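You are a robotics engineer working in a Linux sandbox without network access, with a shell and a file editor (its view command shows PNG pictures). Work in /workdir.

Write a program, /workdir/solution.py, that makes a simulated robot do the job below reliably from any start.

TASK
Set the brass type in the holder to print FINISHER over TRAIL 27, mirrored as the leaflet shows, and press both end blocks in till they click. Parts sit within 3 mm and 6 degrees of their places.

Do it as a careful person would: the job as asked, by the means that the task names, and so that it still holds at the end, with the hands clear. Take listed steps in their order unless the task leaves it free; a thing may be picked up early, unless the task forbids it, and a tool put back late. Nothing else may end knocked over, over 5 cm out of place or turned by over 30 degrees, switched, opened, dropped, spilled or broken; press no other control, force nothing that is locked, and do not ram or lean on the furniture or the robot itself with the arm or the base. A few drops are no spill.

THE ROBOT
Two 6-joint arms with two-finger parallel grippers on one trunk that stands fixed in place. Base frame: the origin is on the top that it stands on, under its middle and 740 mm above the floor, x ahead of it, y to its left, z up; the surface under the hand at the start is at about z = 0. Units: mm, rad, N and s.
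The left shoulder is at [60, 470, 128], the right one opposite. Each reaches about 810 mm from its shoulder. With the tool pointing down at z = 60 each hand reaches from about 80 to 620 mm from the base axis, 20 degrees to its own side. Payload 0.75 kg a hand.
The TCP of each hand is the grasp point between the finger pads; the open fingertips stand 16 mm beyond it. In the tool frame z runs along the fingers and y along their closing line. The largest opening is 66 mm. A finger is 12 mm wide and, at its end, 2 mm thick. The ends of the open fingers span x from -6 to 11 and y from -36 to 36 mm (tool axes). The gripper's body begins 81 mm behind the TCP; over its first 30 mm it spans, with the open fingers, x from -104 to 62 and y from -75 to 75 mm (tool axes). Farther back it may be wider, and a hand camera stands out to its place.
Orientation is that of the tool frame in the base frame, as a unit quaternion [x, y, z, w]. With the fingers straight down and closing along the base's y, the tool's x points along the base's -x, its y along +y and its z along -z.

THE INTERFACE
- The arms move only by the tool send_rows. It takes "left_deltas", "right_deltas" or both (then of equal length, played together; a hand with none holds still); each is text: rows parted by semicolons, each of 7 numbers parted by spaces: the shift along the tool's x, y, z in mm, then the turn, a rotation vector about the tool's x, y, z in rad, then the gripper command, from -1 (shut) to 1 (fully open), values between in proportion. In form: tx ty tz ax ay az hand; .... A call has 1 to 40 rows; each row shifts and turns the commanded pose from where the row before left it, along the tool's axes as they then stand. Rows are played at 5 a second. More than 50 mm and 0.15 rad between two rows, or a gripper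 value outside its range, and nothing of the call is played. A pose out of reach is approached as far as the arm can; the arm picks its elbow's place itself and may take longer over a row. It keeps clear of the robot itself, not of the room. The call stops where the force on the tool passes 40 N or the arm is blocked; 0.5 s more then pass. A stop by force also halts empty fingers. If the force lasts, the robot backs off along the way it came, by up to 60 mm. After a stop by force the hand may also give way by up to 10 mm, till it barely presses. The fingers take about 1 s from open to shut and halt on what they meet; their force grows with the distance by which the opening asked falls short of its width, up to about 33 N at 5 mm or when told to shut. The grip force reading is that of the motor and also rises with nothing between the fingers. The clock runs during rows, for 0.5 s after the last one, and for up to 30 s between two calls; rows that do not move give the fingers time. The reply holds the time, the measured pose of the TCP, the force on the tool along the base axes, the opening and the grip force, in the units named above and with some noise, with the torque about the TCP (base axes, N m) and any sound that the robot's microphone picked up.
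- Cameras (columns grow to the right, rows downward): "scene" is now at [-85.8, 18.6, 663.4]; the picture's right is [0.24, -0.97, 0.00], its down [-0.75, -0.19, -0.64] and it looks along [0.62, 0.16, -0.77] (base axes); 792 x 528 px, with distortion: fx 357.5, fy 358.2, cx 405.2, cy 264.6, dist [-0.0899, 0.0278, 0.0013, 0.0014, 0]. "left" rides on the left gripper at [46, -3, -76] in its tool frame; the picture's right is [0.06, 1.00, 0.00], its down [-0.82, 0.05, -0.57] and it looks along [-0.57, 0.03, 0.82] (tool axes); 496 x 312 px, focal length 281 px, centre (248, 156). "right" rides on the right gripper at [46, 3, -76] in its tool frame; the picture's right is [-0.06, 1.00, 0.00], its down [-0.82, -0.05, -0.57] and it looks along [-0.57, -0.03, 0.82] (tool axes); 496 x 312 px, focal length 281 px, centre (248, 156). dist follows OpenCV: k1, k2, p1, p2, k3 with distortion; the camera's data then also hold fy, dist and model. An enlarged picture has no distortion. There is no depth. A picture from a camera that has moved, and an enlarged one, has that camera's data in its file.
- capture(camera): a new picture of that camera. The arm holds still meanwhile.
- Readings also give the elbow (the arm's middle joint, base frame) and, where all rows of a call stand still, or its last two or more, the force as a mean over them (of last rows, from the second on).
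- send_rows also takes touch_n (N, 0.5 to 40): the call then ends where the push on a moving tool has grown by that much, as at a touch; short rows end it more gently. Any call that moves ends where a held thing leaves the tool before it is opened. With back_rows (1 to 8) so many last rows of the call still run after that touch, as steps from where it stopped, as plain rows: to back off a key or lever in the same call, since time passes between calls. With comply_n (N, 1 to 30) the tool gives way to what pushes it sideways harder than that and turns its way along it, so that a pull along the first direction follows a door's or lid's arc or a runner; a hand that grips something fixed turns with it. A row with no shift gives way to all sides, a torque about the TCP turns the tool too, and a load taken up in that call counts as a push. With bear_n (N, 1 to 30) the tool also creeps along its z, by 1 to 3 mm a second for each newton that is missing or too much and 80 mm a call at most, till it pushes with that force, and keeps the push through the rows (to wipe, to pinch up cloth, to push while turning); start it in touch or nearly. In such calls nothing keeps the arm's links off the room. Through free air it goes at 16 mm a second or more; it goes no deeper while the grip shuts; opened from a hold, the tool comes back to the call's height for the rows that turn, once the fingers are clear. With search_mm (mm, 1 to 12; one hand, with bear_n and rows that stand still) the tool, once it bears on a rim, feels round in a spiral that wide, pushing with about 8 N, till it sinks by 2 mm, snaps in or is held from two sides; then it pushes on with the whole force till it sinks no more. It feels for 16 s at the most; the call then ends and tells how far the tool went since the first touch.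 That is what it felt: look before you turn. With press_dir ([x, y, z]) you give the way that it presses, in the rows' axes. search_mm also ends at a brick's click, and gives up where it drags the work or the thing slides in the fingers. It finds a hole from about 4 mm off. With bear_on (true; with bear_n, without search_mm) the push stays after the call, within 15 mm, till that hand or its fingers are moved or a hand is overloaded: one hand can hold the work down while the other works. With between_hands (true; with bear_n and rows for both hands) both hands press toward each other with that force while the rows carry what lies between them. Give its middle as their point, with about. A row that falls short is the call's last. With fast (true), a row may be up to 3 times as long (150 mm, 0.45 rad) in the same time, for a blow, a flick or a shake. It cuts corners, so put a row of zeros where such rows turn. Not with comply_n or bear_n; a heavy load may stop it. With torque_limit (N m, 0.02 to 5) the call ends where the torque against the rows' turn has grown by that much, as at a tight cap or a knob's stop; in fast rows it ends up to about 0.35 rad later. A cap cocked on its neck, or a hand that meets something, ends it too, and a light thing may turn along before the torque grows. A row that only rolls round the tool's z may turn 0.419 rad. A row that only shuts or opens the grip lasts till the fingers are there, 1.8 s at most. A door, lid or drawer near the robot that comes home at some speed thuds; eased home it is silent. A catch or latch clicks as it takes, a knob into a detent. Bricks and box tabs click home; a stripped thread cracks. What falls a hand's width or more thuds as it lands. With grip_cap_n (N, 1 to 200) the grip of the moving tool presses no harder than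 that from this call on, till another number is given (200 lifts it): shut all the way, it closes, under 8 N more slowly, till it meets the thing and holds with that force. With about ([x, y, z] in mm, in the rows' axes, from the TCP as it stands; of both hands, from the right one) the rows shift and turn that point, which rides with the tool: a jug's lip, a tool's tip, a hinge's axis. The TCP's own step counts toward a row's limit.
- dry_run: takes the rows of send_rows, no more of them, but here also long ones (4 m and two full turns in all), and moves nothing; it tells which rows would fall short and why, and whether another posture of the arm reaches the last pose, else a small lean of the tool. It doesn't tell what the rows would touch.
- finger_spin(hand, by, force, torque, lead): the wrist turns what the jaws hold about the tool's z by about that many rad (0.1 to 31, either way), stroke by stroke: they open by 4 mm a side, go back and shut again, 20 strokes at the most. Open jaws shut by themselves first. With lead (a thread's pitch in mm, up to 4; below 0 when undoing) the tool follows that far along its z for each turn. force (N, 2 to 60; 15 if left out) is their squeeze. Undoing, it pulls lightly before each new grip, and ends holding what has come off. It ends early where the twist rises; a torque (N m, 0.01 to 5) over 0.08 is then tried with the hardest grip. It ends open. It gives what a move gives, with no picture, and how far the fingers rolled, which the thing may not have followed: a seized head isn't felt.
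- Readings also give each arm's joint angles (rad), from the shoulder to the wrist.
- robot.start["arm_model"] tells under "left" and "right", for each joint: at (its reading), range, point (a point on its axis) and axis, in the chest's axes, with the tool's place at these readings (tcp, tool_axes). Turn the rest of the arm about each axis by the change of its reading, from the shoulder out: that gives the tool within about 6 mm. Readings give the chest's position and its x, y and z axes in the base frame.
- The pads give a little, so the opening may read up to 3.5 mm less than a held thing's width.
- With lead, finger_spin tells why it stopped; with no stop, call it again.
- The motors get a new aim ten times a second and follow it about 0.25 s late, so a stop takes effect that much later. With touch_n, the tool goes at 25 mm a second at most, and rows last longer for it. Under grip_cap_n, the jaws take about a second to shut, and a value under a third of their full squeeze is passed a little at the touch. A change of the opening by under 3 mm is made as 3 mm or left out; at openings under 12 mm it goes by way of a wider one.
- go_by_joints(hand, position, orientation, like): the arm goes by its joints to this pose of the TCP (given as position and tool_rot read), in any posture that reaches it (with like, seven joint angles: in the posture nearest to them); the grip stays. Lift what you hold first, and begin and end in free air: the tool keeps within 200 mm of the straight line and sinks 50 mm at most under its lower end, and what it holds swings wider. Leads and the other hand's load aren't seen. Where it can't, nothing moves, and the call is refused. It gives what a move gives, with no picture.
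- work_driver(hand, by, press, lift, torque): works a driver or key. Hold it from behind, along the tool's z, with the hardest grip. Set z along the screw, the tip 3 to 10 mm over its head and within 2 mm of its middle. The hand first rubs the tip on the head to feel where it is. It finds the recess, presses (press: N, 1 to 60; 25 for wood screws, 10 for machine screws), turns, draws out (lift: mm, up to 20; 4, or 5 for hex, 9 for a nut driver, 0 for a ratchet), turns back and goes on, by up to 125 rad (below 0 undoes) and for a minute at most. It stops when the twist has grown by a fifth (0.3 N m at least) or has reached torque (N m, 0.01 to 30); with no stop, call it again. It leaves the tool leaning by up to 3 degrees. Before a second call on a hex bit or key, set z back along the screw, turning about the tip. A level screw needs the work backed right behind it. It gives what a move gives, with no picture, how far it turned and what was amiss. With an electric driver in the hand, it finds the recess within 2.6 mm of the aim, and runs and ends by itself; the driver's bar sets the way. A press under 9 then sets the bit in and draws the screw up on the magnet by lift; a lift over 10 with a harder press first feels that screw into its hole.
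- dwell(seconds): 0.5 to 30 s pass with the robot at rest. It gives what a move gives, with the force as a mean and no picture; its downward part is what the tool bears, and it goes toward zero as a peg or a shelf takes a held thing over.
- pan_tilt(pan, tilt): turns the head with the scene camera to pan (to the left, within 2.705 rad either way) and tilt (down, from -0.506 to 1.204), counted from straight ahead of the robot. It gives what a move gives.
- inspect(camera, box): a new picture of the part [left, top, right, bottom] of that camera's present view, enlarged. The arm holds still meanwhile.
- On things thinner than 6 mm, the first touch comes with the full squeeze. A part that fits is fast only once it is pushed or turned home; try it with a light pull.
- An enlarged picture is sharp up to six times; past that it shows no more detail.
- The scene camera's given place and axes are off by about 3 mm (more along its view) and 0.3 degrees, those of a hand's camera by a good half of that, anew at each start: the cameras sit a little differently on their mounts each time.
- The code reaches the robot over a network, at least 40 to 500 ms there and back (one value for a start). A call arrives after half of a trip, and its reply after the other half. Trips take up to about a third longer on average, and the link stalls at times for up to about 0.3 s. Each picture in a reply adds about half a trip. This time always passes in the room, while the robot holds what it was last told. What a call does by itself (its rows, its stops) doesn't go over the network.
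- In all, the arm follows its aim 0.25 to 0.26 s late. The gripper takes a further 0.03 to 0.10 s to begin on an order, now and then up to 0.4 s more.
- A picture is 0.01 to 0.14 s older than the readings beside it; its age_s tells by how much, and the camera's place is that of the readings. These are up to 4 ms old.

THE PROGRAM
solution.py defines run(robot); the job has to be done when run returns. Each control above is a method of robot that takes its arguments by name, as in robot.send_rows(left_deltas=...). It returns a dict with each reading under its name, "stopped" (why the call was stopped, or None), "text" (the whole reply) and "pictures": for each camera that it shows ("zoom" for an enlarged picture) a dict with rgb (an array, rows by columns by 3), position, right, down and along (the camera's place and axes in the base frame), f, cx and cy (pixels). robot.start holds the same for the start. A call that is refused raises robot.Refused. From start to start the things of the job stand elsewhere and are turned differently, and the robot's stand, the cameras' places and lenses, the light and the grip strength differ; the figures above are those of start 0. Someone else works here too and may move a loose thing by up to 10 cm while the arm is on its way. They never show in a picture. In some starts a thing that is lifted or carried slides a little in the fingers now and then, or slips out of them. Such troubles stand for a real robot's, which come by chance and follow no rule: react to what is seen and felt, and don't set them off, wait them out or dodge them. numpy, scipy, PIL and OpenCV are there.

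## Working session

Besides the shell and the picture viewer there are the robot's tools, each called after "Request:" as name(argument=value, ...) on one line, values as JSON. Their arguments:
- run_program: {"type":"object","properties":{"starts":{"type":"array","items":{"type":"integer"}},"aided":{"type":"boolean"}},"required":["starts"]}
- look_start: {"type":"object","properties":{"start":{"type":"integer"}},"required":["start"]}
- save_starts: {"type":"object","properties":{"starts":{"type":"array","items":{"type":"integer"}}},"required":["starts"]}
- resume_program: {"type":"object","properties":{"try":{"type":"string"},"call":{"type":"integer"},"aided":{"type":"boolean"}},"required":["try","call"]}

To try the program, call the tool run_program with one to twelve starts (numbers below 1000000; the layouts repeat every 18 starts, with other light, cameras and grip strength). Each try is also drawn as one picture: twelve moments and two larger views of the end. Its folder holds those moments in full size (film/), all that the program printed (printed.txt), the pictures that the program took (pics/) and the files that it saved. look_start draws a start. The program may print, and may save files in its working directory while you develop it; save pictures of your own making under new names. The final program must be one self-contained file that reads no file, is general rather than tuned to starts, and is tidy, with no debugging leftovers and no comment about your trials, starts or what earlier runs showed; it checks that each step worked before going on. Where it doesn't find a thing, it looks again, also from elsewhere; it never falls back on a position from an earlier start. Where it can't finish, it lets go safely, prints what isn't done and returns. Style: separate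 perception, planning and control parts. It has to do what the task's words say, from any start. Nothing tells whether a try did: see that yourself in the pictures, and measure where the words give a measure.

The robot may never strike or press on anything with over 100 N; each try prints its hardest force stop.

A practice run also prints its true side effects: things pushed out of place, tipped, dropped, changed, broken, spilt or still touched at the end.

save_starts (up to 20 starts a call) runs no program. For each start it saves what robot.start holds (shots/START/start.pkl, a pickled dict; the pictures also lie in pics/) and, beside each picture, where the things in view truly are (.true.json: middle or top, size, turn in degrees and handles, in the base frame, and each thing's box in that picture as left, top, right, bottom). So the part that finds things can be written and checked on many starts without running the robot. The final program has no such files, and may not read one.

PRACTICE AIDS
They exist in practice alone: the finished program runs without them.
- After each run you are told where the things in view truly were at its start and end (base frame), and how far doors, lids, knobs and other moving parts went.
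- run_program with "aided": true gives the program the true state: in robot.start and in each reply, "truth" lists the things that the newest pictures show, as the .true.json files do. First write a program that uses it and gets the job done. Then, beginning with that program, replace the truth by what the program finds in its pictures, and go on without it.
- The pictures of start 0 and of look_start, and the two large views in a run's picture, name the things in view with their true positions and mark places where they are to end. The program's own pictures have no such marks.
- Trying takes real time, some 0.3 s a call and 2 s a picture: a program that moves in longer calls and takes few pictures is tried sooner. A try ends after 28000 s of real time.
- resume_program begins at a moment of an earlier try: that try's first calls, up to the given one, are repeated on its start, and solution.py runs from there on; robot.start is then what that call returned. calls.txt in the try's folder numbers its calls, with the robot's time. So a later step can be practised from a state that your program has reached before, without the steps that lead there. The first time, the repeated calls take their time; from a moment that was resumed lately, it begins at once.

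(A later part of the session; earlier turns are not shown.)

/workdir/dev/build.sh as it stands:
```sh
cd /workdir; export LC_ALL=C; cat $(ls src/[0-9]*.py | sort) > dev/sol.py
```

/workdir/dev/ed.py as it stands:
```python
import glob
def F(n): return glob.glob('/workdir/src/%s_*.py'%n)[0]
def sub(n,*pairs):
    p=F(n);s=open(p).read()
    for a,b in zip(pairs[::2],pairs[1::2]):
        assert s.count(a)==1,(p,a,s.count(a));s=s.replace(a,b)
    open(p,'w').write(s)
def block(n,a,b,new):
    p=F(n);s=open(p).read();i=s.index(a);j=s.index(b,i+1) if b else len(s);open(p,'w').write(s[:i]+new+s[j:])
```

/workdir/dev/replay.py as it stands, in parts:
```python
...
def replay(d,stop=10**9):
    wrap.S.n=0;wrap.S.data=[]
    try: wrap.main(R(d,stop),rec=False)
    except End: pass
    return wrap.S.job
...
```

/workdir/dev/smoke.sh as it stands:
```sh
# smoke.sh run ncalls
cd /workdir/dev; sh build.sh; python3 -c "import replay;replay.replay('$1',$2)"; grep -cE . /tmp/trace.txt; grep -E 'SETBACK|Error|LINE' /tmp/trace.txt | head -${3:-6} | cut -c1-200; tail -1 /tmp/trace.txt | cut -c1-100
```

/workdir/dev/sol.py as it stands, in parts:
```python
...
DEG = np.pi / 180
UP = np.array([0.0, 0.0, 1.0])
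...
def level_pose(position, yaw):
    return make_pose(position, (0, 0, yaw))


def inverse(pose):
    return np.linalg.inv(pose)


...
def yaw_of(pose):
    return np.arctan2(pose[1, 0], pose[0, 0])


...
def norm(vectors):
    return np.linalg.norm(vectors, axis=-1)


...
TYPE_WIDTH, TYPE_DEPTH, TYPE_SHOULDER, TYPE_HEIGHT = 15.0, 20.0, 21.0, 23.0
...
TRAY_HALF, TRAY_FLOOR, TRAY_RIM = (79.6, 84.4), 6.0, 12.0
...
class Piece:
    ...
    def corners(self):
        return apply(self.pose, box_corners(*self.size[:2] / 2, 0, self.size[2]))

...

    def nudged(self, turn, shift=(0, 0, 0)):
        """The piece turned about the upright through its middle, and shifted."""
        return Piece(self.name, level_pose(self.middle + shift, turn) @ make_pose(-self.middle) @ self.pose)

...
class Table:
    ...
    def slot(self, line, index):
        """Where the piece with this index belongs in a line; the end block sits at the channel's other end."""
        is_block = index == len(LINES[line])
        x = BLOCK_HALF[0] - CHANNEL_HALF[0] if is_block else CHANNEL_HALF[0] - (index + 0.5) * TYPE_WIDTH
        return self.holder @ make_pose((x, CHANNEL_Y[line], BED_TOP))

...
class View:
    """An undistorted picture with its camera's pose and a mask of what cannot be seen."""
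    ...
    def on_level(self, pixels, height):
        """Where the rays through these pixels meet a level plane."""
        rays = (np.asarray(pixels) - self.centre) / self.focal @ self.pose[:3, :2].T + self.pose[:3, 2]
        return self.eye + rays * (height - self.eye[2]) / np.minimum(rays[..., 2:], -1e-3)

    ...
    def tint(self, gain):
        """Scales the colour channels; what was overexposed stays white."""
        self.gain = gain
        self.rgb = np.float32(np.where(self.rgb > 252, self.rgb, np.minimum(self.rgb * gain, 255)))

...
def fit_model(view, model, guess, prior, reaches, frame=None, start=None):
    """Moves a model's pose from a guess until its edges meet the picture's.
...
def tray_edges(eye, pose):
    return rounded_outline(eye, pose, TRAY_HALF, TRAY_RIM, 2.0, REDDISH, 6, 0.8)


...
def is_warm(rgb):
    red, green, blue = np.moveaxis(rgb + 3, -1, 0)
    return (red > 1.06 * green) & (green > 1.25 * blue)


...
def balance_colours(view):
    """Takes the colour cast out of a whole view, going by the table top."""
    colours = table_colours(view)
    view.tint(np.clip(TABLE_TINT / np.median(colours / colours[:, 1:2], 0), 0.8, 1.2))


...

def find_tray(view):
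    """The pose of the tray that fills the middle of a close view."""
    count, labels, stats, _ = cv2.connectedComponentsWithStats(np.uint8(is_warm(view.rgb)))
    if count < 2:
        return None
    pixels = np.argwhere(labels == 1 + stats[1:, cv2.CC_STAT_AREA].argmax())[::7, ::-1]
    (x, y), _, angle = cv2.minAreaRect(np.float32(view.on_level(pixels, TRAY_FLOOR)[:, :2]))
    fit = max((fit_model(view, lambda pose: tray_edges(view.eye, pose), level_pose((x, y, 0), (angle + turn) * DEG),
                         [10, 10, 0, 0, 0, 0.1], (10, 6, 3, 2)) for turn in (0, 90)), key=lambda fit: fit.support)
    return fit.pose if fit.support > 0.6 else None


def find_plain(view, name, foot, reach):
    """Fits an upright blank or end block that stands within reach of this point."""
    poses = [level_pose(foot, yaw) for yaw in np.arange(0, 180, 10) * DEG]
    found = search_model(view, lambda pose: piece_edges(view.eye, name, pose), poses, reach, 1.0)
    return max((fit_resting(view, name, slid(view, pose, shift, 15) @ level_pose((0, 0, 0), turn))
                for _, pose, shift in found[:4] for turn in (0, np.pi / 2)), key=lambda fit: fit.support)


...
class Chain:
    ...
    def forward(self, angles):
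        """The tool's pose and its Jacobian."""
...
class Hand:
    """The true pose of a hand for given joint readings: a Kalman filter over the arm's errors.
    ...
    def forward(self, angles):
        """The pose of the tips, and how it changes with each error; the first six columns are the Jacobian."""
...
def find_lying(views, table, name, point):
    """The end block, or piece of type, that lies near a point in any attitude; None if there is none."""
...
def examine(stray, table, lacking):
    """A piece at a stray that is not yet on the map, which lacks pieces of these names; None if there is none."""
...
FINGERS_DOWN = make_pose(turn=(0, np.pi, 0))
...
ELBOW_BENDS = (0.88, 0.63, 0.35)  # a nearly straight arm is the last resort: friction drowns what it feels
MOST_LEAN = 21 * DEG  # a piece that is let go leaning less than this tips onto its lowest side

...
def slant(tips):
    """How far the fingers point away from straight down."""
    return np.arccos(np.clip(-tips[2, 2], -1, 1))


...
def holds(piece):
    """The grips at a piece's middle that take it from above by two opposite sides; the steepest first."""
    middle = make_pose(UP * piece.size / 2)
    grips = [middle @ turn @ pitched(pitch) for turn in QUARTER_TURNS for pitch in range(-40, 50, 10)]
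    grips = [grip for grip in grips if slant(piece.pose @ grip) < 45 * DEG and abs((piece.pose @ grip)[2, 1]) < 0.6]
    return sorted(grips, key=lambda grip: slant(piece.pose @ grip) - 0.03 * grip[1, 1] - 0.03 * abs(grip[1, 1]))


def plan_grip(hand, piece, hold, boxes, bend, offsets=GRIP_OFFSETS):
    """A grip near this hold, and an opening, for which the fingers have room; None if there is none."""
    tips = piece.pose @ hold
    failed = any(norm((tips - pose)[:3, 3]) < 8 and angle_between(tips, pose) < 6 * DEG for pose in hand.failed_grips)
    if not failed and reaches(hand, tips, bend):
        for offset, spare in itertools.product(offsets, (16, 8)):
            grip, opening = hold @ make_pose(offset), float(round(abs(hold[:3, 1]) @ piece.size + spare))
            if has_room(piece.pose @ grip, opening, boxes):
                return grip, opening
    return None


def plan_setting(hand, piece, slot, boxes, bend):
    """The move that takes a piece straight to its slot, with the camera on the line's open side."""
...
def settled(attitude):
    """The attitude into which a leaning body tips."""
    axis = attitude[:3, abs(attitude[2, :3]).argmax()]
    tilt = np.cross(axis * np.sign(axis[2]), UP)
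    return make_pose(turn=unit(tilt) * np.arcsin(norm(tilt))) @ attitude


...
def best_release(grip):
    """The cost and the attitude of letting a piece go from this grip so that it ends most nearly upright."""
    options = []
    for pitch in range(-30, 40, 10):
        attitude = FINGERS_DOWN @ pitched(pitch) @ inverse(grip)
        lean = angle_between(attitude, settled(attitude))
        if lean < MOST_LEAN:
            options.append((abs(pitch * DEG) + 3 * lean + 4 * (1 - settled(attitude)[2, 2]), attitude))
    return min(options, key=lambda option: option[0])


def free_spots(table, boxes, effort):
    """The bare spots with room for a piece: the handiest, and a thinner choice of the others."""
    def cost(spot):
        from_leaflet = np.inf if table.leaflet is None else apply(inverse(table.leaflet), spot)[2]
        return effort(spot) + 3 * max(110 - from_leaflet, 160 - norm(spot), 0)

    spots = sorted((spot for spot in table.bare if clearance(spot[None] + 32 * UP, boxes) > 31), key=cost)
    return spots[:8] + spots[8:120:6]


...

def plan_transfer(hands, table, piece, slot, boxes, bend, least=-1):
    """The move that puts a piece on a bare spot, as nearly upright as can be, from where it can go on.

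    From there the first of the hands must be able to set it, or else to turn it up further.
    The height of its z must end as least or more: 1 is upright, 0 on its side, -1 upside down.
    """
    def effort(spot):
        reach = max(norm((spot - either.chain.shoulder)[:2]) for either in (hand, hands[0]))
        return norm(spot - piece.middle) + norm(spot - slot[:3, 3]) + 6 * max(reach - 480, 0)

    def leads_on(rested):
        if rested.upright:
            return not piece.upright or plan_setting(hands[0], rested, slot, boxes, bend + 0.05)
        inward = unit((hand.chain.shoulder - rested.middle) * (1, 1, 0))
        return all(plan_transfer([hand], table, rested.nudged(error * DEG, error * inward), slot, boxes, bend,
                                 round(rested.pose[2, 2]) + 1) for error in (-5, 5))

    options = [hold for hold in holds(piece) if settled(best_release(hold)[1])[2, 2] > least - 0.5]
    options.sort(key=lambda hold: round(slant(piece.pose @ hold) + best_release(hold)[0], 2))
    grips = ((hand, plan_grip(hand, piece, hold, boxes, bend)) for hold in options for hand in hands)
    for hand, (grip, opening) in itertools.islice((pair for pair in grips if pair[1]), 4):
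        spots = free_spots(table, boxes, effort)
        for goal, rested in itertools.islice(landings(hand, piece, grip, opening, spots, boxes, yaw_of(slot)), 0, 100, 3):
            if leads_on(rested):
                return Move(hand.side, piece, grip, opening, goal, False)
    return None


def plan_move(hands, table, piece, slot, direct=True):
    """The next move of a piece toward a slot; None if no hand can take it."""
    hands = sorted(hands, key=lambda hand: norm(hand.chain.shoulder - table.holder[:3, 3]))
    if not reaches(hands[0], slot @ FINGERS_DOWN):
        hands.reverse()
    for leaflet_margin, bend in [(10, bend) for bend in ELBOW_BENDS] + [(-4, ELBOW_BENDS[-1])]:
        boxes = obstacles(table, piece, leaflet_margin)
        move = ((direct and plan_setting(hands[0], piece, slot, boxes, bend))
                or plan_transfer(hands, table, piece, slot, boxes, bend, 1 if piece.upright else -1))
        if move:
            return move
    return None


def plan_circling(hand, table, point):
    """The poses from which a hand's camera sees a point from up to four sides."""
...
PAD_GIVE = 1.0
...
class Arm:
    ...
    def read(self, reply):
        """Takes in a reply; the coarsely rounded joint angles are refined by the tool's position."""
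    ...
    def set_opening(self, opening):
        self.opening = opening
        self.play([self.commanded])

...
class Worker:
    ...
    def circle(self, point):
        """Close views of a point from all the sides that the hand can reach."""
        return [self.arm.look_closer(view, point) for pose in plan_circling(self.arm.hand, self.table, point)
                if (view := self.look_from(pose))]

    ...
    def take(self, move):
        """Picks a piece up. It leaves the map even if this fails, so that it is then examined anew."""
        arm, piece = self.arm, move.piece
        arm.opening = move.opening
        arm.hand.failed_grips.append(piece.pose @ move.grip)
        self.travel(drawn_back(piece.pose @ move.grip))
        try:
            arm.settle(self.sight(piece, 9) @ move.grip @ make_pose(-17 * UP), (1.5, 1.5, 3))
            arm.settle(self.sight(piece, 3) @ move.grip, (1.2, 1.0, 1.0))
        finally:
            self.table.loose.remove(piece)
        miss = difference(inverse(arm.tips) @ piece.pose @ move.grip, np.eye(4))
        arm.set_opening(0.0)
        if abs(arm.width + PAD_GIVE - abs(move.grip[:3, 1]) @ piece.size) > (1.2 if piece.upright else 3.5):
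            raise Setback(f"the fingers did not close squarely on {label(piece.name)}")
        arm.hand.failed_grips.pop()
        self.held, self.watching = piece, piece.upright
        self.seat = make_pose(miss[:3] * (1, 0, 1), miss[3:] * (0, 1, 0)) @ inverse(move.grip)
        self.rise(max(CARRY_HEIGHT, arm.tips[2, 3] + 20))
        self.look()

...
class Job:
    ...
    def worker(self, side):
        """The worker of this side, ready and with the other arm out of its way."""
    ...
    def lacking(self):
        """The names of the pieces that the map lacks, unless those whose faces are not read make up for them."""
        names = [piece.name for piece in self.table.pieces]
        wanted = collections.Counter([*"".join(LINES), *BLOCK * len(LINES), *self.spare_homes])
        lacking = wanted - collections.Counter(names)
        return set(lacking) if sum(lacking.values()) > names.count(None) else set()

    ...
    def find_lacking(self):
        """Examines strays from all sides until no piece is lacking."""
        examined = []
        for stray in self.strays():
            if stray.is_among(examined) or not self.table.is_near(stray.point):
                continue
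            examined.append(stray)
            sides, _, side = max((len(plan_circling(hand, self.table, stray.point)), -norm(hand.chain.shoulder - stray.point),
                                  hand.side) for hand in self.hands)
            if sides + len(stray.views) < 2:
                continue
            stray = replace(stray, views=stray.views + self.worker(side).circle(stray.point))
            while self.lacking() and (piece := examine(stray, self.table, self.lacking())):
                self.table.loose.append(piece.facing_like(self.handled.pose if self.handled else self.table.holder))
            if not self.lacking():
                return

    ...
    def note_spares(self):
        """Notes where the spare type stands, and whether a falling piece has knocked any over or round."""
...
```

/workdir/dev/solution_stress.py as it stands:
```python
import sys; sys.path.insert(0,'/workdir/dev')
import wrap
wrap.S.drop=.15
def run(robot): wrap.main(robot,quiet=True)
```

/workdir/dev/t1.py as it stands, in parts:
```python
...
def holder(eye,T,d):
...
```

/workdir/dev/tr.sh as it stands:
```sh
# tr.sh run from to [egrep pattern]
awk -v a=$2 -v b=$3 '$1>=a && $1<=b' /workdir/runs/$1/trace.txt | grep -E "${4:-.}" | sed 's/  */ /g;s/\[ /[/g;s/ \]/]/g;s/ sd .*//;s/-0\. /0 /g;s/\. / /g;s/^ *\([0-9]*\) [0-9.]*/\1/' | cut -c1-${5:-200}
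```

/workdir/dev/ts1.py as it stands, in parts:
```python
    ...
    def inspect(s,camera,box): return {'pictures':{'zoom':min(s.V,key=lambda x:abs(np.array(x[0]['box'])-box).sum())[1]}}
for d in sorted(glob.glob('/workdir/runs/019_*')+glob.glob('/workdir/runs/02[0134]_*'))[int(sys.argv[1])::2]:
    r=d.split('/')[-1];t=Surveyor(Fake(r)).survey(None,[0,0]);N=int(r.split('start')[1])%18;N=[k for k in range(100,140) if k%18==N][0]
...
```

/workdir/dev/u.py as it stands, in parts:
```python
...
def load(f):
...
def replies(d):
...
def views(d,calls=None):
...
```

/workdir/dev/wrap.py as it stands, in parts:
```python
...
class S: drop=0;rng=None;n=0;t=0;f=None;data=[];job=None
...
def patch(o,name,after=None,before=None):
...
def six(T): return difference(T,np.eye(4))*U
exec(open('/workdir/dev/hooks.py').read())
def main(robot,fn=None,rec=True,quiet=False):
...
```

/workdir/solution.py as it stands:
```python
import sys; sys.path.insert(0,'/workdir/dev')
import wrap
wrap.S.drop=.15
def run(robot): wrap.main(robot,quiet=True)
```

View /tmp/a.png

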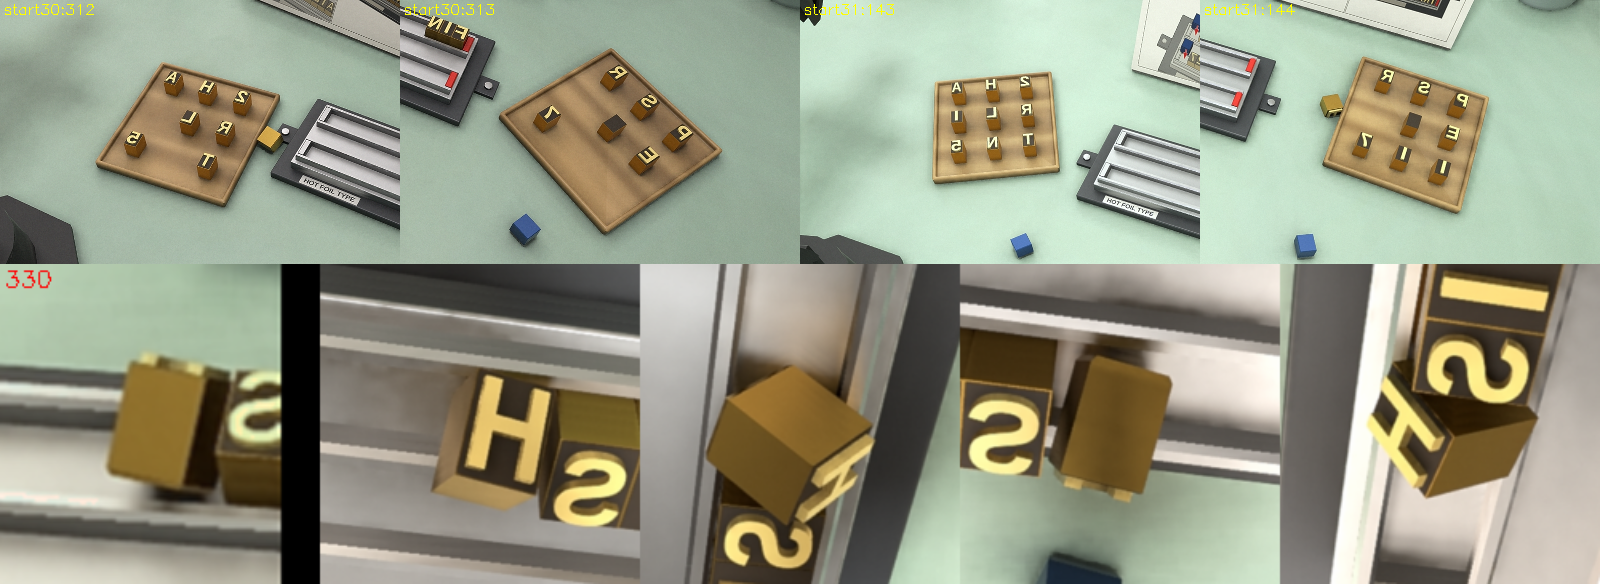

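```bash
cd /workdir/dev; cat > /tmp/e.py <<'EOF'
from ed import *
block(4,'def find_tray','def find_plain','''def find_tray(view):
    """The pose of the tray that fills the middle of a close view; pieces that lie against it do not count."""
    outlines = cv2.findContours(np.uint8(is_warm(view.rgb)), cv2.RETR_EXTERNAL, cv2.CHAIN_APPROX_SIMPLE)[0]
    outline = max(outlines, key=cv2.contourArea, default=np.zeros((3, 1, 2)))
    moments = cv2.moments(np.float32(view.on_level(outline, TRAY_FLOOR)[..., :2]))
    middle = np.array([moments["m10"], moments["m01"], 0]) / max(moments["m00"], 1)
    fit = max((fit_model(view, lambda pose: tray_edges(view.eye, pose), level_pose(middle, yaw * DEG),
                         [10, 10, 0, 0, 0, 0.1], (14, 10, 6, 3, 2)) for yaw in range(0, 180, 10)),
              key=lambda fit: fit.score)
    return fit.pose if fit.support > 0.6 and fit.seen > 50 else None


''')
sub(8,'''            sides, _, side = max((len(plan_circling(hand, self.table, stray.point)), -norm(hand.chain.shoulder - stray.point),
                                  hand.side) for hand in self.hands)
            if sides + len(stray.views) < 2:
                continue
            stray = replace(stray, views=stray.views + self.worker(side).circle(stray.point))
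            while self.lacking() and (piece := examine(stray, self.table, self.lacking())):
''','''            hands = sorted(self.hands, key=lambda hand: norm(hand.chain.shoulder - stray.point))
            hand = max(hands, key=lambda hand: len(plan_circling(hand, self.table, stray.point)))
            stray = replace(stray, views=stray.views + self.worker(hand.side).circle(stray.point))
            while len(stray.views) > 1 and self.lacking() and (piece := examine(stray, self.table, self.lacking())):
''','''        if abs(arm.width + PAD_GIVE - abs(move.grip[:3, 1]) @ piece.size) > (1.2 if piece.upright else 3.5):
''','''        width = piece.width_in(move.grip)
        least, most = (width - 1.2, width + 1.2) if piece.upright else (TYPE_WIDTH - 2, width + 3.5)
        if not least < arm.width + PAD_GIVE < most:
''')
sub(1,'''    def nudged(self''','''    def width_in(self, grip):
        return abs(grip[:3, 1]) @ self.size

    def nudged(self''')
sub(6,'float(round(abs(hold[:3, 1]) @ piece.size + spare))','float(round(piece.width_in(hold) + spare))',
'''def plan_grip(''','''def rough_holds(piece):
    """The grips from straight above that reach past a piece's middle and may take it by its edges."""
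    place = piece.middle - 5.5 * UP
    return [inverse(piece.pose) @ level_pose(place, yaw * DEG) @ FINGERS_DOWN for yaw in range(0, 360, 10)]


def plan_grip(''',
'''        if lean < MOST_LEAN:
            options.append((abs(pitch * DEG) + 3 * lean + 4 * (1 - settled(attitude)[2, 2]), attitude))
''','''        cost = abs(pitch * DEG) + 3 * lean + 10 * (lean > MOST_LEAN) + 4 * (1 - settled(attitude)[2, 2])
        options.append((cost, attitude))
''','''def plan_transfer(hands, table, piece, slot, boxes, bend, least=-1):''','''def plan_transfer(hands, table, piece, slot, boxes, bend, least, choice=holds):''',
'for hold in holds(piece) if settled(','for hold in choice(piece) if settled(',
'''        move = ((direct and plan_setting(hands[0], piece, slot, boxes, bend))
                or plan_transfer(hands, table, piece, slot, boxes, bend, 1 if piece.upright else -1))
        if move:
            return move
    return None
''','''        move = ((direct and plan_setting(hands[0], piece, slot, boxes, bend))
                or plan_transfer(hands, table, piece, slot, boxes, bend, least))
        if move:
            return move
    return plan_transfer(hands, table, piece, slot, boxes, ELBOW_BENDS[-1], least, rough_holds)
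''','''        hands.reverse()
''','''        hands.reverse()
    least = 1 if piece.upright else -1
''','MOST_LEAN = 21 * DEG  # a piece that is let go leaning less than this tips onto its lowest side','MOST_LEAN = 21 * DEG  # a piece that is let go leaning less than this is sure to tip onto its lowest side')
EOF
python3 -c "exec(open('/tmp/e.py').read())"; sh build.sh; cat > /tmp/t3.py <<'EOF'
import sys;sys.path.insert(0,'/workdir/dev')
import sol,pickle,glob,u,fv,time
from sol import *
np.set_printoptions(precision=2,suppress=True,linewidth=200)
r='025_start29'
st=pickle.load(open(f'/workdir/runs/{r}/replies.pkl','rb'));H=[Hand(st,s) for s in ('left','right')]
for n in (330,348):
    vs,t,name,pt=fv.load(r,n)
    q=find_lying(vs,t,name,pt);print(n,q.middle,q.corners[:,2].min(),q.pose[:3,2],t.holder[:2,3]);t0=time.time()
    t.loose.append(q);m=plan_move(H,t,q,t.slot(0,0),False)
    print('  ',m.side,m.goal[:3,3],m.goal[:3,2],(q.pose@m.grip)[:3],m.opening,time.time()-t0)
EOF
python3 /tmp/t3.py; cat > /tmp/t12.py <<'EOF'
import sys;sys.path.insert(0,'/workdir/dev')
import u,sol,glob,fv,time,sol_025
from sol import *
fm=sol.fit_model;F=[]
def fm2(*a,**k): r=fm(*a,**k);F.append(r);return r
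sol.fit_model=fm2
for d in sorted(glob.glob('/workdir/runs/019_*')+glob.glob('/workdir/runs/02[01345]_*'))[int(sys.argv[1])::2]:
    r=d.split('/')[-1];st,L=u.replies(r);L=[x for x in L if not isinstance(x[2],str)]
    calls=[i+1 for i,x in enumerate(L) if x[0]=='inspect' and x[1]['camera']=='scene']
    V=u.views(r,set(calls[:34]));o=[];dd=[0]
    for n,(kw,p,_) in sorted(V.items()):
        v=View(p);w=kw['box'][2]-kw['box'][0]
        if w>700: balance_colours(v);g=v.gain;continue
        if w<190 or n<7: continue
        v.tint(g);F.clear();a=find_tray(v);o.append(max(F,key=lambda f:f.score).support);b=sol_025.find_tray(v)
        if a is not None and b is not None: dd.append(norm((a-b)[:3,3])+80*abs(np.sin(yaw_of(a)-yaw_of(b))))
    print(r[9:],np.sort(o)[:2].round(2),'%.1f'%max(dd),end=' | ')
EOF
(python3 /tmp/t12.py 0 > /tmp/o0 & python3 /tmp/t12.py 1; wait; cat /tmp/o0)
```

```text
330 [407.29 179.85  34.03] 19.5986112520279 [ 0.79 -0.15  0.59] [378.43 163.84]
   left [274.95 136.82   7.08] [0.48 0.3  0.82] [[ -0.64   0.77   0.   407.29]
 [  0.77   0.64  -0.   179.85]
 [ -0.    -0.    -1.    33.53]] 46.0 7.411998987197876
348 [406.95 179.91  33.72] 19.31516468187985 [ 0.79 -0.15  0.59] [378.43 163.84]
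   left [285.06 143.17   7.09] [-0.48 -0.3   0.82] [[ -0.64   0.77   0.   406.95]
 [  0.77   0.64  -0.   179.91]
 [ -0.    -0.    -1.    29.72]] 46.0 8.135656356811523
12 [0.89 0.9 ] 0.6 | 14 [1. 1.] 0.1 | 16 [0.42 1.  ] 1.2 | 9 [1. 1.] 0.1 | 15 [0.81 0.81] 0.6 | 2 [1. 1.] 0.2 | 3 [1. 1.] 0.1 | 6 [1. 1.] 1.0 | 8 [0.98 0.99] 86.3 | 23 [0.4  0.41] 0.3 | 32 [1. 1.] 0.1 | 34 [0.41 0.41] 0.1 | 19 [1. 1.] 0.1 | 21 [1. 1.] 0.1 | 26 [1. 1.] 0.3 | 27 [1. 1.] 0.1 | 29 [1. 1.] 0.1 | 31 [0.99 0.99] 0.2 | 11 [1. 1.] 0.2 | 13 [1. 1.] 0.1 | 15 [0.82 0.83] 0.5 | 17 [1. 1.] 0.1 | 1 [1. 1.] 0.1 | 16 [0.42 0.42] 1.5 | 16 [0.42 0.42] 1.5 | 4 [0.99 0.99] 0.1 | 7 [0.41 0.42] 0.1 | 22 [0.97 0.98] 0.1 | 24 [0.98 0.99] 0.1 | 33 [0.95 0.95] 1.1 | 18 [1. 1.] 0.1 | 20 [1. 1.] 0.3 | 25 [1. 1.] 0.1 | 25 [1. 1.] 0.1 | 28 [1. 1.] 0.1 | 30 [1. 1.] 0.1 | 
```

```bash
cd /workdir/dev; cat > /tmp/e.py <<'EOF'
from ed import *
sub(6,'''    """The grips from straight above that reach past a piece's middle and may take it by its edges."""
    place = piece.middle - 5.5 * UP
    return [inverse(piece.pose) @ level_pose(place, yaw * DEG) @ FINGERS_DOWN for yaw in range(0, 360, 10)]
''','''    """The grips from straight above that reach past a piece's middle: by its sides, its edges, its corners."""
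    place = piece.middle - 5 * UP
    grips = [inverse(piece.pose) @ level_pose(place, yaw * DEG) @ FINGERS_DOWN for yaw in range(0, 360, 10)]
    return sorted(grips, key=lambda grip: piece.width_in(grip) + 20 * abs(grip[:3, 1]).min())
''','''    options.sort(key=lambda hold: round(slant(piece.pose @ hold) + best_release(hold)[0], 2))
''','','choice=holds','choice=raising_holds','''def free_spots(''','''def raising_holds(piece):
    """A piece's holds; first those from which it is most easily stood up."""
    return sorted(holds(piece), key=lambda hold: round(slant(piece.pose @ hold) + best_release(hold)[0], 2))


def free_spots(''')
EOF
python3 -c "exec(open('/tmp/e.py').read())"; sh build.sh; python3 /tmp/t3.py
cat > solution_resume.py <<'EOF'
import sys; sys.path.insert(0,'/workdir/dev')
import wrap,replay
RUN,N=open('/workdir/dev/resume.txt').read().split()[:2]
class Mix:
    def __init__(s,robot): s.old=replay.R(RUN);s.new=robot;s.start=s.old.start;s.Refused=robot.Refused
    def __getattr__(s,k):
        def call(**kw):
            n=wrap.S.n
            if n>=int(N): return getattr(s.new,k)(**kw)
            r=getattr(s.old,k)(**kw);wrap.S.n=n;return r
        return call
def run(robot): wrap.main(Mix(robot),quiet=True)
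EOF
sh smoke.sh 025_start29 330; sh tr.sh 025_start29 305 316 . 80; sed -n 308,316p ../runs/025_start29/calls.txt
```

```text
330 [407.29 179.85  34.03] 19.5986112520279 [ 0.79 -0.15  0.59] [378.43 163.84]
   left [271.53 140.11   8.24] [ 0.81 -0.01  0.59] [[  0.17   0.98  -0.   407.29]
 [  0.98  -0.17  -0.   179.85]
 [ -0.    -0.    -1.    30.53]] 45.0 7.520323753356934
348 [406.95 179.91  33.72] 19.31516468187985 [ 0.79 -0.15  0.59] [378.43 163.84]
   left [288.5  139.9    8.24] [-0.81  0.01  0.59] [[  0.17   0.98  -0.   406.95]
 [  0.98  -0.17  -0.   179.91]
 [ -0.     0.    -1.    30.22]] 45.0 7.960407972335815
Setback: the F has slipped out of the fingers.
Setback: the fingers did not close squarely on a piece.
diverged 63 send_rows inspect
56
  25    0.0 SETBACK the F has slipped out of the fingers
  59    0.0 SETBACK the fingers did not close squarely on a piece
  62    0.0   glide l [318.7  15.4  68. ] miss [-1.4  0.8 -0.1 -0.1 -0.2  0. ] F9
305 glide l [392 399.8 68.] miss [0.2 -0.7 0.9 0.1 0 0.] F10
306 held [-0.7 0.1 0 -0.8] n111 s0.95
306 loc n150 s0.95 [0.2 -0.1 -0.2 0 0 -0.2]
306 SET_TYPE left 
306 DROP 'H' 15 16
307 glide l [405.5 180.7 68.] miss [-0.6 0.5 0.5 0.3 -0.3 0.2] F7
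308 SETBACK the H has slipped out of the fingers
309 grip 0.0 w 0.0 f 25.8
310 grip 12.0 w 12.1 f 0.0
311 glide l [300 540 200.] miss [0 0.1 1 -0.1 -0.1 0.] F8
312 jump l [0.7 -0.2 0 0.1 0.1 0.1]
314 LINE [5, 0] F0.95? I0.90? N0.92? I0.89? S0.92?
308 537.3 s inspect
309 538.3 s send_rows
310 540.3 s send_rows
311 546.2 s send_rows
312 547.1 s go_by_joints
313 547.3 s inspect
314 547.6 s inspect
315 548.1 s inspect
316 548.4 s inspect
```

```bash
cd /workdir/dev; cat > solution_resume.py <<'EOF'
import sys; sys.path.insert(0,'/workdir/dev')
import wrap,pickle,sol
RUN,N,DROP=open('/workdir/dev/resume.txt').read().split();wrap.S.drop=float(DROP)
class Mix:
    def __init__(s,robot):
        s.new=robot;s.Refused=robot.Refused
        s.start={**pickle.load(open(f'/workdir/runs/{RUN}/replies.pkl','rb')),**{k:v for k,v in robot.start.items() if k not in('pictures','arm_model')}}
    def __getattr__(s,k): return getattr(s.new,k)
def after(r,b,job,robot):
    L=[x for x in pickle.load(open(f'/workdir/runs/{RUN}/data.pkl','rb')) if x[0]=='look' and x[2]<=int(N)]
    job.table=L[0][8][1];job.note_spares()
    job.table=L[-1][8][1];job.filled=[len(l) for l in job.table.lines]
    for w in job.workers.values(): a=w.arm;a.commanded=a.chain.forward(a.angles)[0];a.set_opening(66.)
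wrap.patch(sol.Job,'__init__',after)
def run(robot): wrap.main(Mix(robot),quiet=True)
EOF
echo "025_start29 312 0" > resume.txt; cp solution_resume.py ../solution.py
```

```text
(no output)
```

Request:
resume_program(try="025_start29", call=312)

```text
start 29: the program ran to its end; ended at 1502 s after 545 calls; force stops 0; side effects: none; picture: runs/026_start29/film.png
truly, at the start (base frame, mm): letter f type middle [386.0, -44.0, 18.0], turned -86.0 degrees; letter i type middle [336.0, 440.0, 18.0], turned -78.0 degrees; letter n type middle [296.0, 386.0, 18.0], turned -78.0 degrees; letter i type middle [339.0, -92.0, 18.0], turned -86.0 degrees; letter s type middle [438.0, -85.0, 18.0], turned -86.0 degrees; letter h type middle [394.0, 406.0, 18.0], turned -78.0 degrees; letter e type middle [391.0, -134.0, 18.0], turned -86.0 degrees; letter r type middle [354.0, 352.0, 18.0], turned -78.0 degrees; letter t type middle [306.0, 342.0, 18.0], turned -78.0 degrees; letter r type middle [436.0, -40.0, 18.0], turned -86.0 degrees; letter a type middle [385.0, 450.0, 18.0], turned -78.0 degrees; letter i type middle [342.0, -137.0, 18.0], turned -86.0 degrees; letter l type middle [345.0, 396.0, 18.0], turned -78.0 degrees; blank space type middle [389.0, -89.0, 17.0], turned -86.0 degrees; figure two type middle [403.0, 362.0, 18.0], turned -78.0 degrees; figure seven type middle [336.0, -47.0, 18.0], turned -86.0 degrees
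truly, at the end (base frame, mm): letter f type middle [407.0, 107.0, 34.0], turned -90.0 degrees; letter i type middle [407.0, 152.0, 34.0], turned -90.0 degrees; letter n type middle [407.0, 137.0, 34.0], turned -90.0 degrees; letter i type middle [407.0, 122.0, 34.0], turned -90.0 degrees; letter s type middle [407.0, 167.0, 34.0], turned -90.0 degrees; letter h type middle [407.0, 182.0, 34.0], turned -90.0 degrees; letter e type middle [407.0, 197.0, 34.0], turned -90.0 degrees; letter r type middle [407.0, 212.0, 34.0], turned -90.0 degrees; letter t type middle [353.0, 107.0, 34.0], turned -90.0 degrees; letter r type middle [353.0, 122.0, 34.0], turned -90.0 degrees; letter a type middle [353.0, 137.0, 34.0], turned -90.0 degrees; letter i type middle [353.0, 152.0, 34.0], turned -90.0 degrees; letter l type middle [353.0, 167.0, 34.0], turned -90.0 degrees; blank space type middle [353.0, 182.0, 33.0], turned -90.0 degrees; figure two type middle [353.0, 197.0, 34.0], turned -90.0 degrees; figure seven type middle [353.0, 212.0, 34.0], turned -90.0 degrees
Both lines are set and both end blocks h
```

```bash
cd /workdir/dev; python3 ev.py 026_start29; for s in 25 27 28; do echo; echo == $s; python3 ev.py 025_start$s | cut -c1-330; done
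```

```text
29:v5 0.78 ?@407,180,33 u0,-0.8,0.6 planT7.6s l?>272,140,8 p-0/-0; 69:v5 1.12 ?@285,140,10 u0,1,0 l?>276,160,3 p-41/30; 109:st H@278,158,10 lH>set p-0/0; 
226 slip R: 247:st R@432,-50,16 rR>200,-0,0 p10/10;

== 25
rF>180,-0,0 p0/-0; 
74 slip I: 96:st I@157,-153,16 rI>180,-0,0 p0/-0; 
125 slip I: 148:v5 1.18 ?@435,64,8 u-1,0,0 r?>340,-136,3 p40/-30; 186:st I@340,-135,10 rI>180,-0,0 p0/-0; 
341 slip H: 363:v5 1.15 ?@309,185,10 u0,-1,0 l?>184,100,3 p-39/30; 401:st H@184,100,10 lH>set p0/0; 
454 slip E: 475:v4 0.82 E@279,77,34 u0,0.4,0.9 lE>180,40,0 p12/-10; lE>set p0/0; 
513 slip E: 539:st E@178,44,10 lE>set p0/0; 
589 slip T: 612:st T@254,115,30 lT>180,80,0 p-0/-0; lT>set p0/0; 
685 slip R: 710:st R@179,0,10 lR>set p0/0; 
719 slip R: 739:v5 1.09 ?@205,-3,10 u0,1,0 l?>150,40,10 p1/-0; 779:v5 1.05 ?@160,40,10 u0,-1,0 l?>136,120,3 p-41/30; 823:st R@138,117,10 lR>set p0/0; 
834 slip R: 859:st R@161,101,10 lR>set p0/0; 
868 slip R: 894:st R@163,100,10 lR>set p0/0; 
1098 slip #: 1121:v5 1.25 #@370,136,10 u0,0,1 l#>set p0/0;

== 27
lF>set p-10/-10; 
27 slip F: 45:v3 1.13 ?@412,34,8 u-1,0,0 l?>280,156,3 p-40/30; 85:st F@278,155,10 lF>set p-0/0; 
198 slip S: 222:st S@345,-76,16 rS>200,20,0 p0/-0; 
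335 slip R: 358:st R@375,375,16 lR>set p-0/0; 
450 slip I: 476:st I@206,5,10 lI>set p-0/0; 
586 the 2 is not in its slot: l7>set p-10/-10; 
607 slip 7: 632:v5 1.19 ?@288,22,8 u-1,0,0 l?>260,190,8 p1/-0; 669:v5 1.17 ?@260,179,8 u-1,0,0 l?>280,164,3 p41/-30; 711:st 7@278,162,10 l7>set p-0/0; 
721 slip 7: 747:v5 1.11 ?@297,190,8 u1,0,0 l?>280,190,8 p-1/-0; 785:v5 1.20 ?@281,182,8 u-1,0,0 l?>280,196,3 p-41/30; 827:st 7@280,195,10 l7>set p0/0; 
838 slip 7: 862:v5 1.15 ?@383,222,31 u-0.9,0,-0.4 l?>280,170,8 p-5/20; 903:v5 1.20 ?@281,160,8 u1,0,0 l?>280,176,3 p-41/30; 945:st 7@279,175,10 l7>set p-0/0;

== 28
rF>180,20,0 p0/-0; 
27 slip F: 49:v5 1.00 ?@208,-65,13 u-1,0,0 planT2.3s r?>153,48,8 p1/-0; 91:v5 0.92 ?@159,40,8 u1,0,0 r?>380,-136,3 p40/-30; 129:st F@377,-138,10 rF>180,20,0 p0/-0; 
266 slip S: 288:st S@222,-83,16 lS>set p-10/-10; 
292 the S is not where it was: 313:st S@235,-110,16 rS>180,20,0 p0/-0; 
324 slip S: 347:st S@216,-64,16 lS>set p-10/-10; 
442 slip R: 464:st R@318,220,16 lR>set p-0/0; 
474 slip R: 498:st R@316,209,16 lR>set p-0/0; 
508 slip R: 531:st R@319,206,16 lR>set p-0/0; 
600 slip R: 625:v5 1.06 ?@155,31,8 u1,0,0 l?>180,150,8 p-0/-0; 665:v5 1.07 ?@181,140,8 u1,0,0 r?>180,16,3 p-41/30; 709:st R@181,18,10 lR>set p-0/0; 
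825 slip _: 850:v5 0.92 _@168,33,10 u0,0,1 l_>set p0/0; 
966 slip #: 990:v5 1.00 #@176,47,9 u1,0,0 l#>140,170,9 p1/-0; 1027:v5 0.99 #@140,160,9 u-1,0,0 r#>180,17,3 p-39/30; 1068:v5 1.11 #@180,14,10 u0,0,1 l#>set p0/0;
```

```bash
cd /workdir/dev; sed -i 's/drop=.15/drop=.2/' solution_stress.py; cp solution_stress.py ../solution.py; cp sol.py sol_027.py
```

```text
(no output)
```

Request:
run_program(starts=[35,36,37,38,48,49])

```text
start 35: the program ran to its end; ended at 1756 s after 985 calls; force stops 0; side effects: none; picture: runs/027_start35/film.png
truly, at the start (base frame, mm): letter f type middle [385.0, -37.0, 18.0], turned -76.0 degrees; letter i type middle [380.0, 379.0, 18.0], turned -69.0 degrees; letter n type middle [350.0, 319.0, 18.0], turned -69.0 degrees; letter i type middle [348.0, -93.0, 18.0], turned -76.0 degrees; letter s type middle [444.0, -68.0, 18.0], turned -76.0 degrees; letter h type middle [443.0, 355.0, 18.0], turned -69.0 degrees; letter e type middle [407.0, -124.0, 18.0], turned -76.0 degrees; letter r type middle [413.0, 295.0, 18.0], turned -69.0 degrees; letter t type middle [366.0, 277.0, 18.0], turned -69.0 degrees; letter r type middle [433.0, -25.0, 18.0], turned -76.0 degrees; letter a type middle [427.0, 397.0, 18.0], turned -69.0 degrees; letter i type middle [359.0, -137.0, 18.0], turned -76.0 degrees; letter l type middle [397.0, 337.0, 18.0], turned -69.0 degrees; blank space type middle [396.0, -81.0, 17.0], turned -76.0 degrees; figure two type middle [459.0, 313.0, 18.0], turned -69.0 degrees; figure seven type middle [336.0, -50.0, 18.0], turned -76.0 degrees
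truly, at the end (base frame, mm): letter f type middle [357.0, 57.0, 34.0], turned -90.0 degrees; letter i type middle [303.0, 102.0, 34.0], turned -90.0 degrees; letter n type middle [357.0, 87.0, 34.0], turned -90.0 degrees; letter i type middle [357.0, 72.0, 34.0], turned -90.0 degrees; letter s type middle [357.0, 117.0, 34.0], turned -90.0 degrees; letter h type middle [357.0, 132.0, 34.0], turned -90.0 degrees; letter e type middle [357.0, 147.0, 34.0], turned -90.0 degrees; letter r type middle [357.0, 162.0, 34.0], turned -90.0 degrees; letter t type middle [303.0, 57.0, 34.0], turned -90.0 degrees; letter r type middle [303.0, 72.0, 34.0], turned -90.0 degrees; letter a type middle [303.0, 87.0, 34.0], turned -90.0 degrees; letter i type middle [357.0, 102.0, 34.0], turned 90.0 degrees; letter l type middle [303.0, 117.0, 34.0], turned -90.0 degrees; blank space type middle [303.0, 132.0, 33.0], turned -90.0 degrees; figure two type middle [303.0, 147.0, 34.0], turned -90.0 degrees; figure seven type middle [303.0, 162.0, 34.0], turned -90.0 degrees
Both lines are set and both end blocks h

start 36: the program ran to its end; ended at 1551 s after 891 calls; force stops 0; side effects: none; picture: runs/027_start36/film.png
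truly, at the start (base frame, mm): letter f type middle [255.0, -38.0, 18.0], turned -72.0 degrees; letter i type middle [406.0, 462.0, 18.0], turned -92.0 degrees; letter n type middle [354.0, 419.0, 18.0], turned -92.0 degrees; letter i type middle [221.0, -96.0, 18.0], turned -72.0 degrees; letter s type middle [316.0, -65.0, 18.0], turned -72.0 degrees; letter h type middle [454.0, 415.0, 18.0], turned -92.0 degrees; letter e type middle [283.0, -123.0, 18.0], turned -72.0 degrees; letter r type middle [402.0, 372.0, 18.0], turned -92.0 degrees; letter t type middle [353.0, 374.0, 18.0], turned -92.0 degrees; letter r type middle [302.0, -22.0, 18.0], turned -72.0 degrees; letter a type middle [456.0, 460.0, 18.0], turned -92.0 degrees; letter i type middle [235.0, -139.0, 18.0], turned -72.0 degrees; letter l type middle [404.0, 417.0, 18.0], turned -92.0 degrees; blank space type middle [269.0, -80.0, 17.0], turned -72.0 degrees; figure two type middle [452.0, 370.0, 18.0], turned -92.0 degrees; figure seven type middle [207.0, -53.0, 18.0], turned -72.0 degrees
truly, at the end (base frame, mm): letter f type middle [357.0, 107.0, 34.0], turned -90.0 degrees; letter i type middle [357.0, 152.0, 34.0], turned -90.0 degrees; letter n type middle [357.0, 137.0, 34.0], turned -90.0 degrees; letter i type middle [357.0, 122.0, 34.0], turned -90.0 degrees; letter s type middle [357.0, 167.0, 34.0], turned -90.0 degrees; letter h type middle [357.0, 182.0, 34.0], turned -90.0 degrees; letter e type middle [357.0, 197.0, 34.0], turned -90.0 degrees; letter r type middle [357.0, 213.0, 34.0], turned -90.0 degrees; letter t type middle [303.0, 107.0, 34.0], turned -90.0 degrees; letter r type middle [303.0, 122.0, 34.0], turned -90.0 degrees; letter a type middle [303.0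, 137.0, 34.0], turned -90.0 degrees; letter i type middle [303.0, 152.0, 34.0], turned -90.0 degrees; letter l type middle [303.0, 167.0, 34.0], turned -90.0 degrees; blank space type middle [303.0, 182.0, 33.0], turned -90.0 degrees; figure two type middle [303.0, 197.0, 34.0], turned -90.0 degrees; figure seven type middle [303.0, 212.0, 34.0], turned -90.0 degrees
Both lines are set and both end blocks h

start 37: the program ran to its end; ended at 2098 s after 1220 calls; force stops 0; side effects: none; picture: runs/027_start37/film.png
truly, at the start (base frame, mm): letter f type middle [397.0, -57.0, 18.0], turned -81.0 degrees; letter i type middle [357.0, 396.0, 18.0], turned -75.0 degrees; letter n type middle [321.0, 339.0, 18.0], turned -75.0 degrees; letter i type middle [355.0, -110.0, 18.0], turned -81.0 degrees; letter s type middle [453.0, -94.0, 18.0], turned -81.0 degrees; letter h type middle [417.0, 366.0, 18.0], turned -75.0 degrees; letter e type middle [411.0, -146.0, 18.0], turned -81.0 degrees; letter r type middle [381.0, 309.0, 18.0], turned -75.0 degrees; letter t type middle [333.0, 296.0, 18.0], turned -75.0 degrees; letter r type middle [446.0, -49.0, 18.0], turned -81.0 degrees; letter a type middle [405.0, 409.0, 18.0], turned -75.0 degrees; letter i type middle [362.0, -154.0, 18.0], turned -81.0 degrees; letter l type middle [369.0, 352.0, 18.0], turned -75.0 degrees; blank space type middle [404.0, -102.0, 17.0], turned -81.0 degrees; figure two type middle [429.0, 322.0, 18.0], turned -75.0 degrees; figure seven type middle [347.0, -65.0, 18.0], turned -81.0 degrees
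truly, at the end (base frame, mm): letter f type middle [357.0, 57.0, 34.0], turned -90.0 degrees; letter i type middle [303.0, 102.0, 34.0], turned -90.0 degrees; letter n type middle [357.0, 87.0, 34.0], turned -90.0 degrees; letter i type middle [357.0, 72.0, 34.0], turned -90.0 degrees; letter s type middle [357.0, 117.0, 34.0], turned -90.0 degrees; letter h type middle [357.0, 132.0, 34.0], turned -90.0 degrees; letter e type middle [357.0, 147.0, 34.0], turned -90.0 degrees; letter r type middle [357.0, 162.0, 34.0], turned -90.0 degrees; letter t type middle [303.0, 57.0, 34.0], turned -90.0 degrees; letter r type middle [303.0, 72.0, 34.0], turned -90.0 degrees; letter a type middle [303.0, 87.0, 34.0], turned -90.0 degrees; letter i type middle [357.0, 102.0, 34.0], turned -90.0 degrees; letter l type middle [303.0, 117.0, 34.0], turned -90.0 degrees; blank space type middle [303.0, 132.0, 33.0], turned -90.0 degrees; figure two type middle [303.0, 147.0, 34.0], turned -90.0 degrees; figure seven type middle [303.0, 162.0, 34.0], turned -90.0 degrees
Both lines are set and both end blocks h

start 38: the program ran to its end; ended at 2178 s after 1059 calls; force stops 0; side effects: none; picture: runs/027_start38/film.png
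truly, at the start (base frame, mm): letter f type middle [456.0, -57.0, 18.0], turned -108.0 degrees; letter i type middle [255.0, 392.0, 18.0], turned -55.0 degrees; letter n type middle [240.0, 326.0, 18.0], turned -55.0 degrees; letter i type middle [395.0, -85.0, 18.0], turned -108.0 degrees; letter s type middle [491.0, -115.0, 18.0], turned -108.0 degrees; letter h type middle [322.0, 384.0, 18.0], turned -55.0 degrees; letter e type middle [429.0, -143.0, 18.0], turned -108.0 degrees; letter r type middle [307.0, 318.0, 18.0], turned -55.0 degrees; letter t type middle [266.0, 289.0, 18.0], turned -55.0 degrees; letter r type middle [504.0, -72.0, 18.0], turned -108.0 degrees; letter a type middle [296.0, 420.0, 18.0], turned -55.0 degrees; letter i type middle [382.0, -128.0, 18.0], turned -108.0 degrees; letter l type middle [281.0, 355.0, 18.0], turned -55.0 degrees; blank space type middle [443.0, -100.0, 17.0], turned -108.0 degrees; figure two type middle [348.0, 347.0, 18.0], turned -55.0 degrees; figure seven type middle [409.0, -42.0, 18.0], turned -108.0 degrees
truly, at the end (base frame, mm): letter f type middle [407.0, 107.0, 34.0], turned -90.0 degrees; letter i type middle [353.0, 152.0, 34.0], turned -90.0 degrees; letter n type middle [407.0, 137.0, 34.0], turned -90.0 degrees; letter i type middle [407.0, 122.0, 34.0], turned -90.0 degrees; letter s type middle [407.0, 167.0, 34.0], turned -90.0 degrees; letter h type middle [407.0, 182.0, 34.0], turned -90.0 degrees; letter e type middle [407.0, 197.0, 34.0], turned -90.0 degrees; letter r type middle [407.0, 213.0, 34.0], turned -90.0 degrees; letter t type middle [353.0, 107.0, 34.0], turned -90.0 degrees; letter r type middle [353.0, 122.0, 34.0], turned -90.0 degrees; letter a type middle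 [353.0, 137.0, 34.0], turned -90.0 degrees; letter i type middle [407.0, 152.0, 34.0], turned -90.0 degrees; letter l type middle [353.0, 167.0, 34.0], turned -90.0 degrees; blank space type middle [353.0, 182.0, 33.0], turned -90.0 degrees; figure two type middle [353.0, 197.0, 34.0], turned -90.0 degrees; figure seven type middle [353.0, 212.0, 34.0], turned -90.0 degrees
Both lines are set and both end blocks h

start 48: the program ran to its end; ended at 2046 s after 1218 calls; force stops 0; side effects: none; picture: runs/027_start48/film.png
truly, at the start (base frame, mm): letter f type middle [402.0, -38.0, 18.0], turned -122.0 degrees; letter i type middle [329.0, 428.0, 18.0], turned -84.0 degrees; letter n type middle [284.0, 378.0, 18.0], turned -84.0 degrees; letter i type middle [336.0, -50.0, 18.0], turned -122.0 degrees; letter s type middle [421.0, -103.0, 18.0], turned -122.0 degrees; letter h type middle [384.0, 389.0, 18.0], turned -84.0 degrees; letter e type middle [355.0, -115.0, 18.0], turned -122.0 degrees; letter r type middle [339.0, 338.0, 18.0], turned -84.0 degrees; letter t type middle [289.0, 333.0, 18.0], turned -84.0 degrees; letter r type middle [445.0, -64.0, 18.0], turned -122.0 degrees; letter a type middle [379.0, 433.0, 18.0], turned -84.0 degrees; letter i type middle [313.0, -89.0, 18.0], turned -122.0 degrees; letter l type middle [334.0, 383.0, 18.0], turned -84.0 degrees; blank space type middle [379.0, -77.0, 17.0], turned -122.0 degrees; figure two type middle [389.0, 344.0, 18.0], turned -84.0 degrees; figure seven type middle [360.0, -12.0, 18.0], turned -122.0 degrees
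truly, at the end (base frame, mm): letter f type middle [407.0, 107.0, 34.0], turned -90.0 degrees; letter i type middle [353.0, 152.0, 34.0], turned -90.0 degrees; letter n type middle [407.0, 137.0, 34.0], turned -90.0 degrees; letter i type middle [407.0, 122.0, 34.0], turned -90.0 degrees; letter s type middle [407.0, 167.0, 34.0], turned -90.0 degrees; letter h type middle [407.0, 182.0, 34.0], turned 90.0 degrees; letter e type middle [407.0, 197.0, 34.0], turned -90.0 degrees; letter r type middle [407.0, 212.0, 34.0], turned -90.0 degrees; letter t type middle [353.0, 107.0, 34.0], turned -90.0 degrees; letter r type middle [353.0, 122.0, 34.0], turned -90.0 degrees; letter a type middle [353.0, 137.0, 34.0], turned -90.0 degrees; letter i type middle [407.0, 152.0, 34.0], turned -90.0 degrees; letter l type middle [353.0, 167.0, 34.0], turned -90.0 degrees; blank space type middle [353.0, 182.0, 33.0], turned -90.0 degrees; figure two type middle [353.0, 197.0, 34.0], turned -90.0 degrees; figure seven type middle [353.0, 212.0, 34.0], turned -90.0 degrees
Both lines are set and both end blocks h

start 49: the program ran to its end; ended at 1905 s after 1112 calls; force stops 0; side effects: none; picture: runs/027_start49/film.png
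truly, at the start (base frame, mm): letter f type middle [402.0, -61.0, 18.0], turned -92.0 degrees; letter i type middle [365.0, 457.0, 18.0], turned -62.0 degrees; letter n type middle [342.0, 393.0, 18.0], turned -62.0 degrees; letter i type middle [351.0, -104.0, 18.0], turned -92.0 degrees; letter s type middle [450.0, -108.0, 18.0], turned -92.0 degrees; letter h type middle [431.0, 441.0, 18.0], turned -62.0 degrees; letter e type middle [399.0, -151.0, 18.0], turned -92.0 degrees; letter r type middle [408.0, 377.0, 18.0], turned -62.0 degrees; letter t type middle [364.0, 354.0, 18.0], turned -62.0 degrees; letter r type middle [452.0, -63.0, 18.0], turned -92.0 degrees; letter a type middle [409.0, 480.0, 18.0], turned -62.0 degrees; letter i type middle [349.0, -149.0, 18.0], turned -92.0 degrees; letter l type middle [387.0, 417.0, 18.0], turned -62.0 degrees; blank space type middle [401.0, -106.0, 17.0], turned -92.0 degrees; figure two type middle [452.0, 401.0, 18.0], turned -62.0 degrees; figure seven type middle [352.0, -59.0, 18.0], turned -92.0 degrees
truly, at the end (base frame, mm): letter f type middle [407.0, 107.0, 34.0], turned -90.0 degrees; letter i type middle [353.0, 152.0, 34.0], turned -90.0 degrees; letter n type middle [407.0, 137.0, 34.0], turned -90.0 degrees; letter i type middle [407.0, 122.0, 34.0], turned -90.0 degrees; letter s type middle [407.0, 167.0, 34.0], turned -90.0 degrees; letter h type middle [407.0, 182.0, 34.0], turned -90.0 degrees; letter e type middle [407.0, 197.0, 34.0], turned -90.0 degrees; letter r type middle [407.0, 213.0, 34.0], turned -90.0 degrees; letter t type middle [353.0, 107.0, 34.0], turned -90.0 degrees; letter r type middle [353.0, 122.0, 34.0], turned -90.0 degrees; letter a type middle [353.0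, 137.0, 34.0], turned -90.0 degrees; letter i type middle [407.0, 152.0, 34.0], turned -90.0 degrees; letter l type middle [353.0, 167.0, 34.0], turned -90.0 degrees; blank space type middle [353.0, 182.0, 33.0], turned -90.0 degrees; figure two type middle [353.0, 197.0, 34.0], turned -91.0 degrees; figure seven type middle [353.0, 213.0, 34.0], turned -89.0 degrees
Both lines are set and both end blocks h
```

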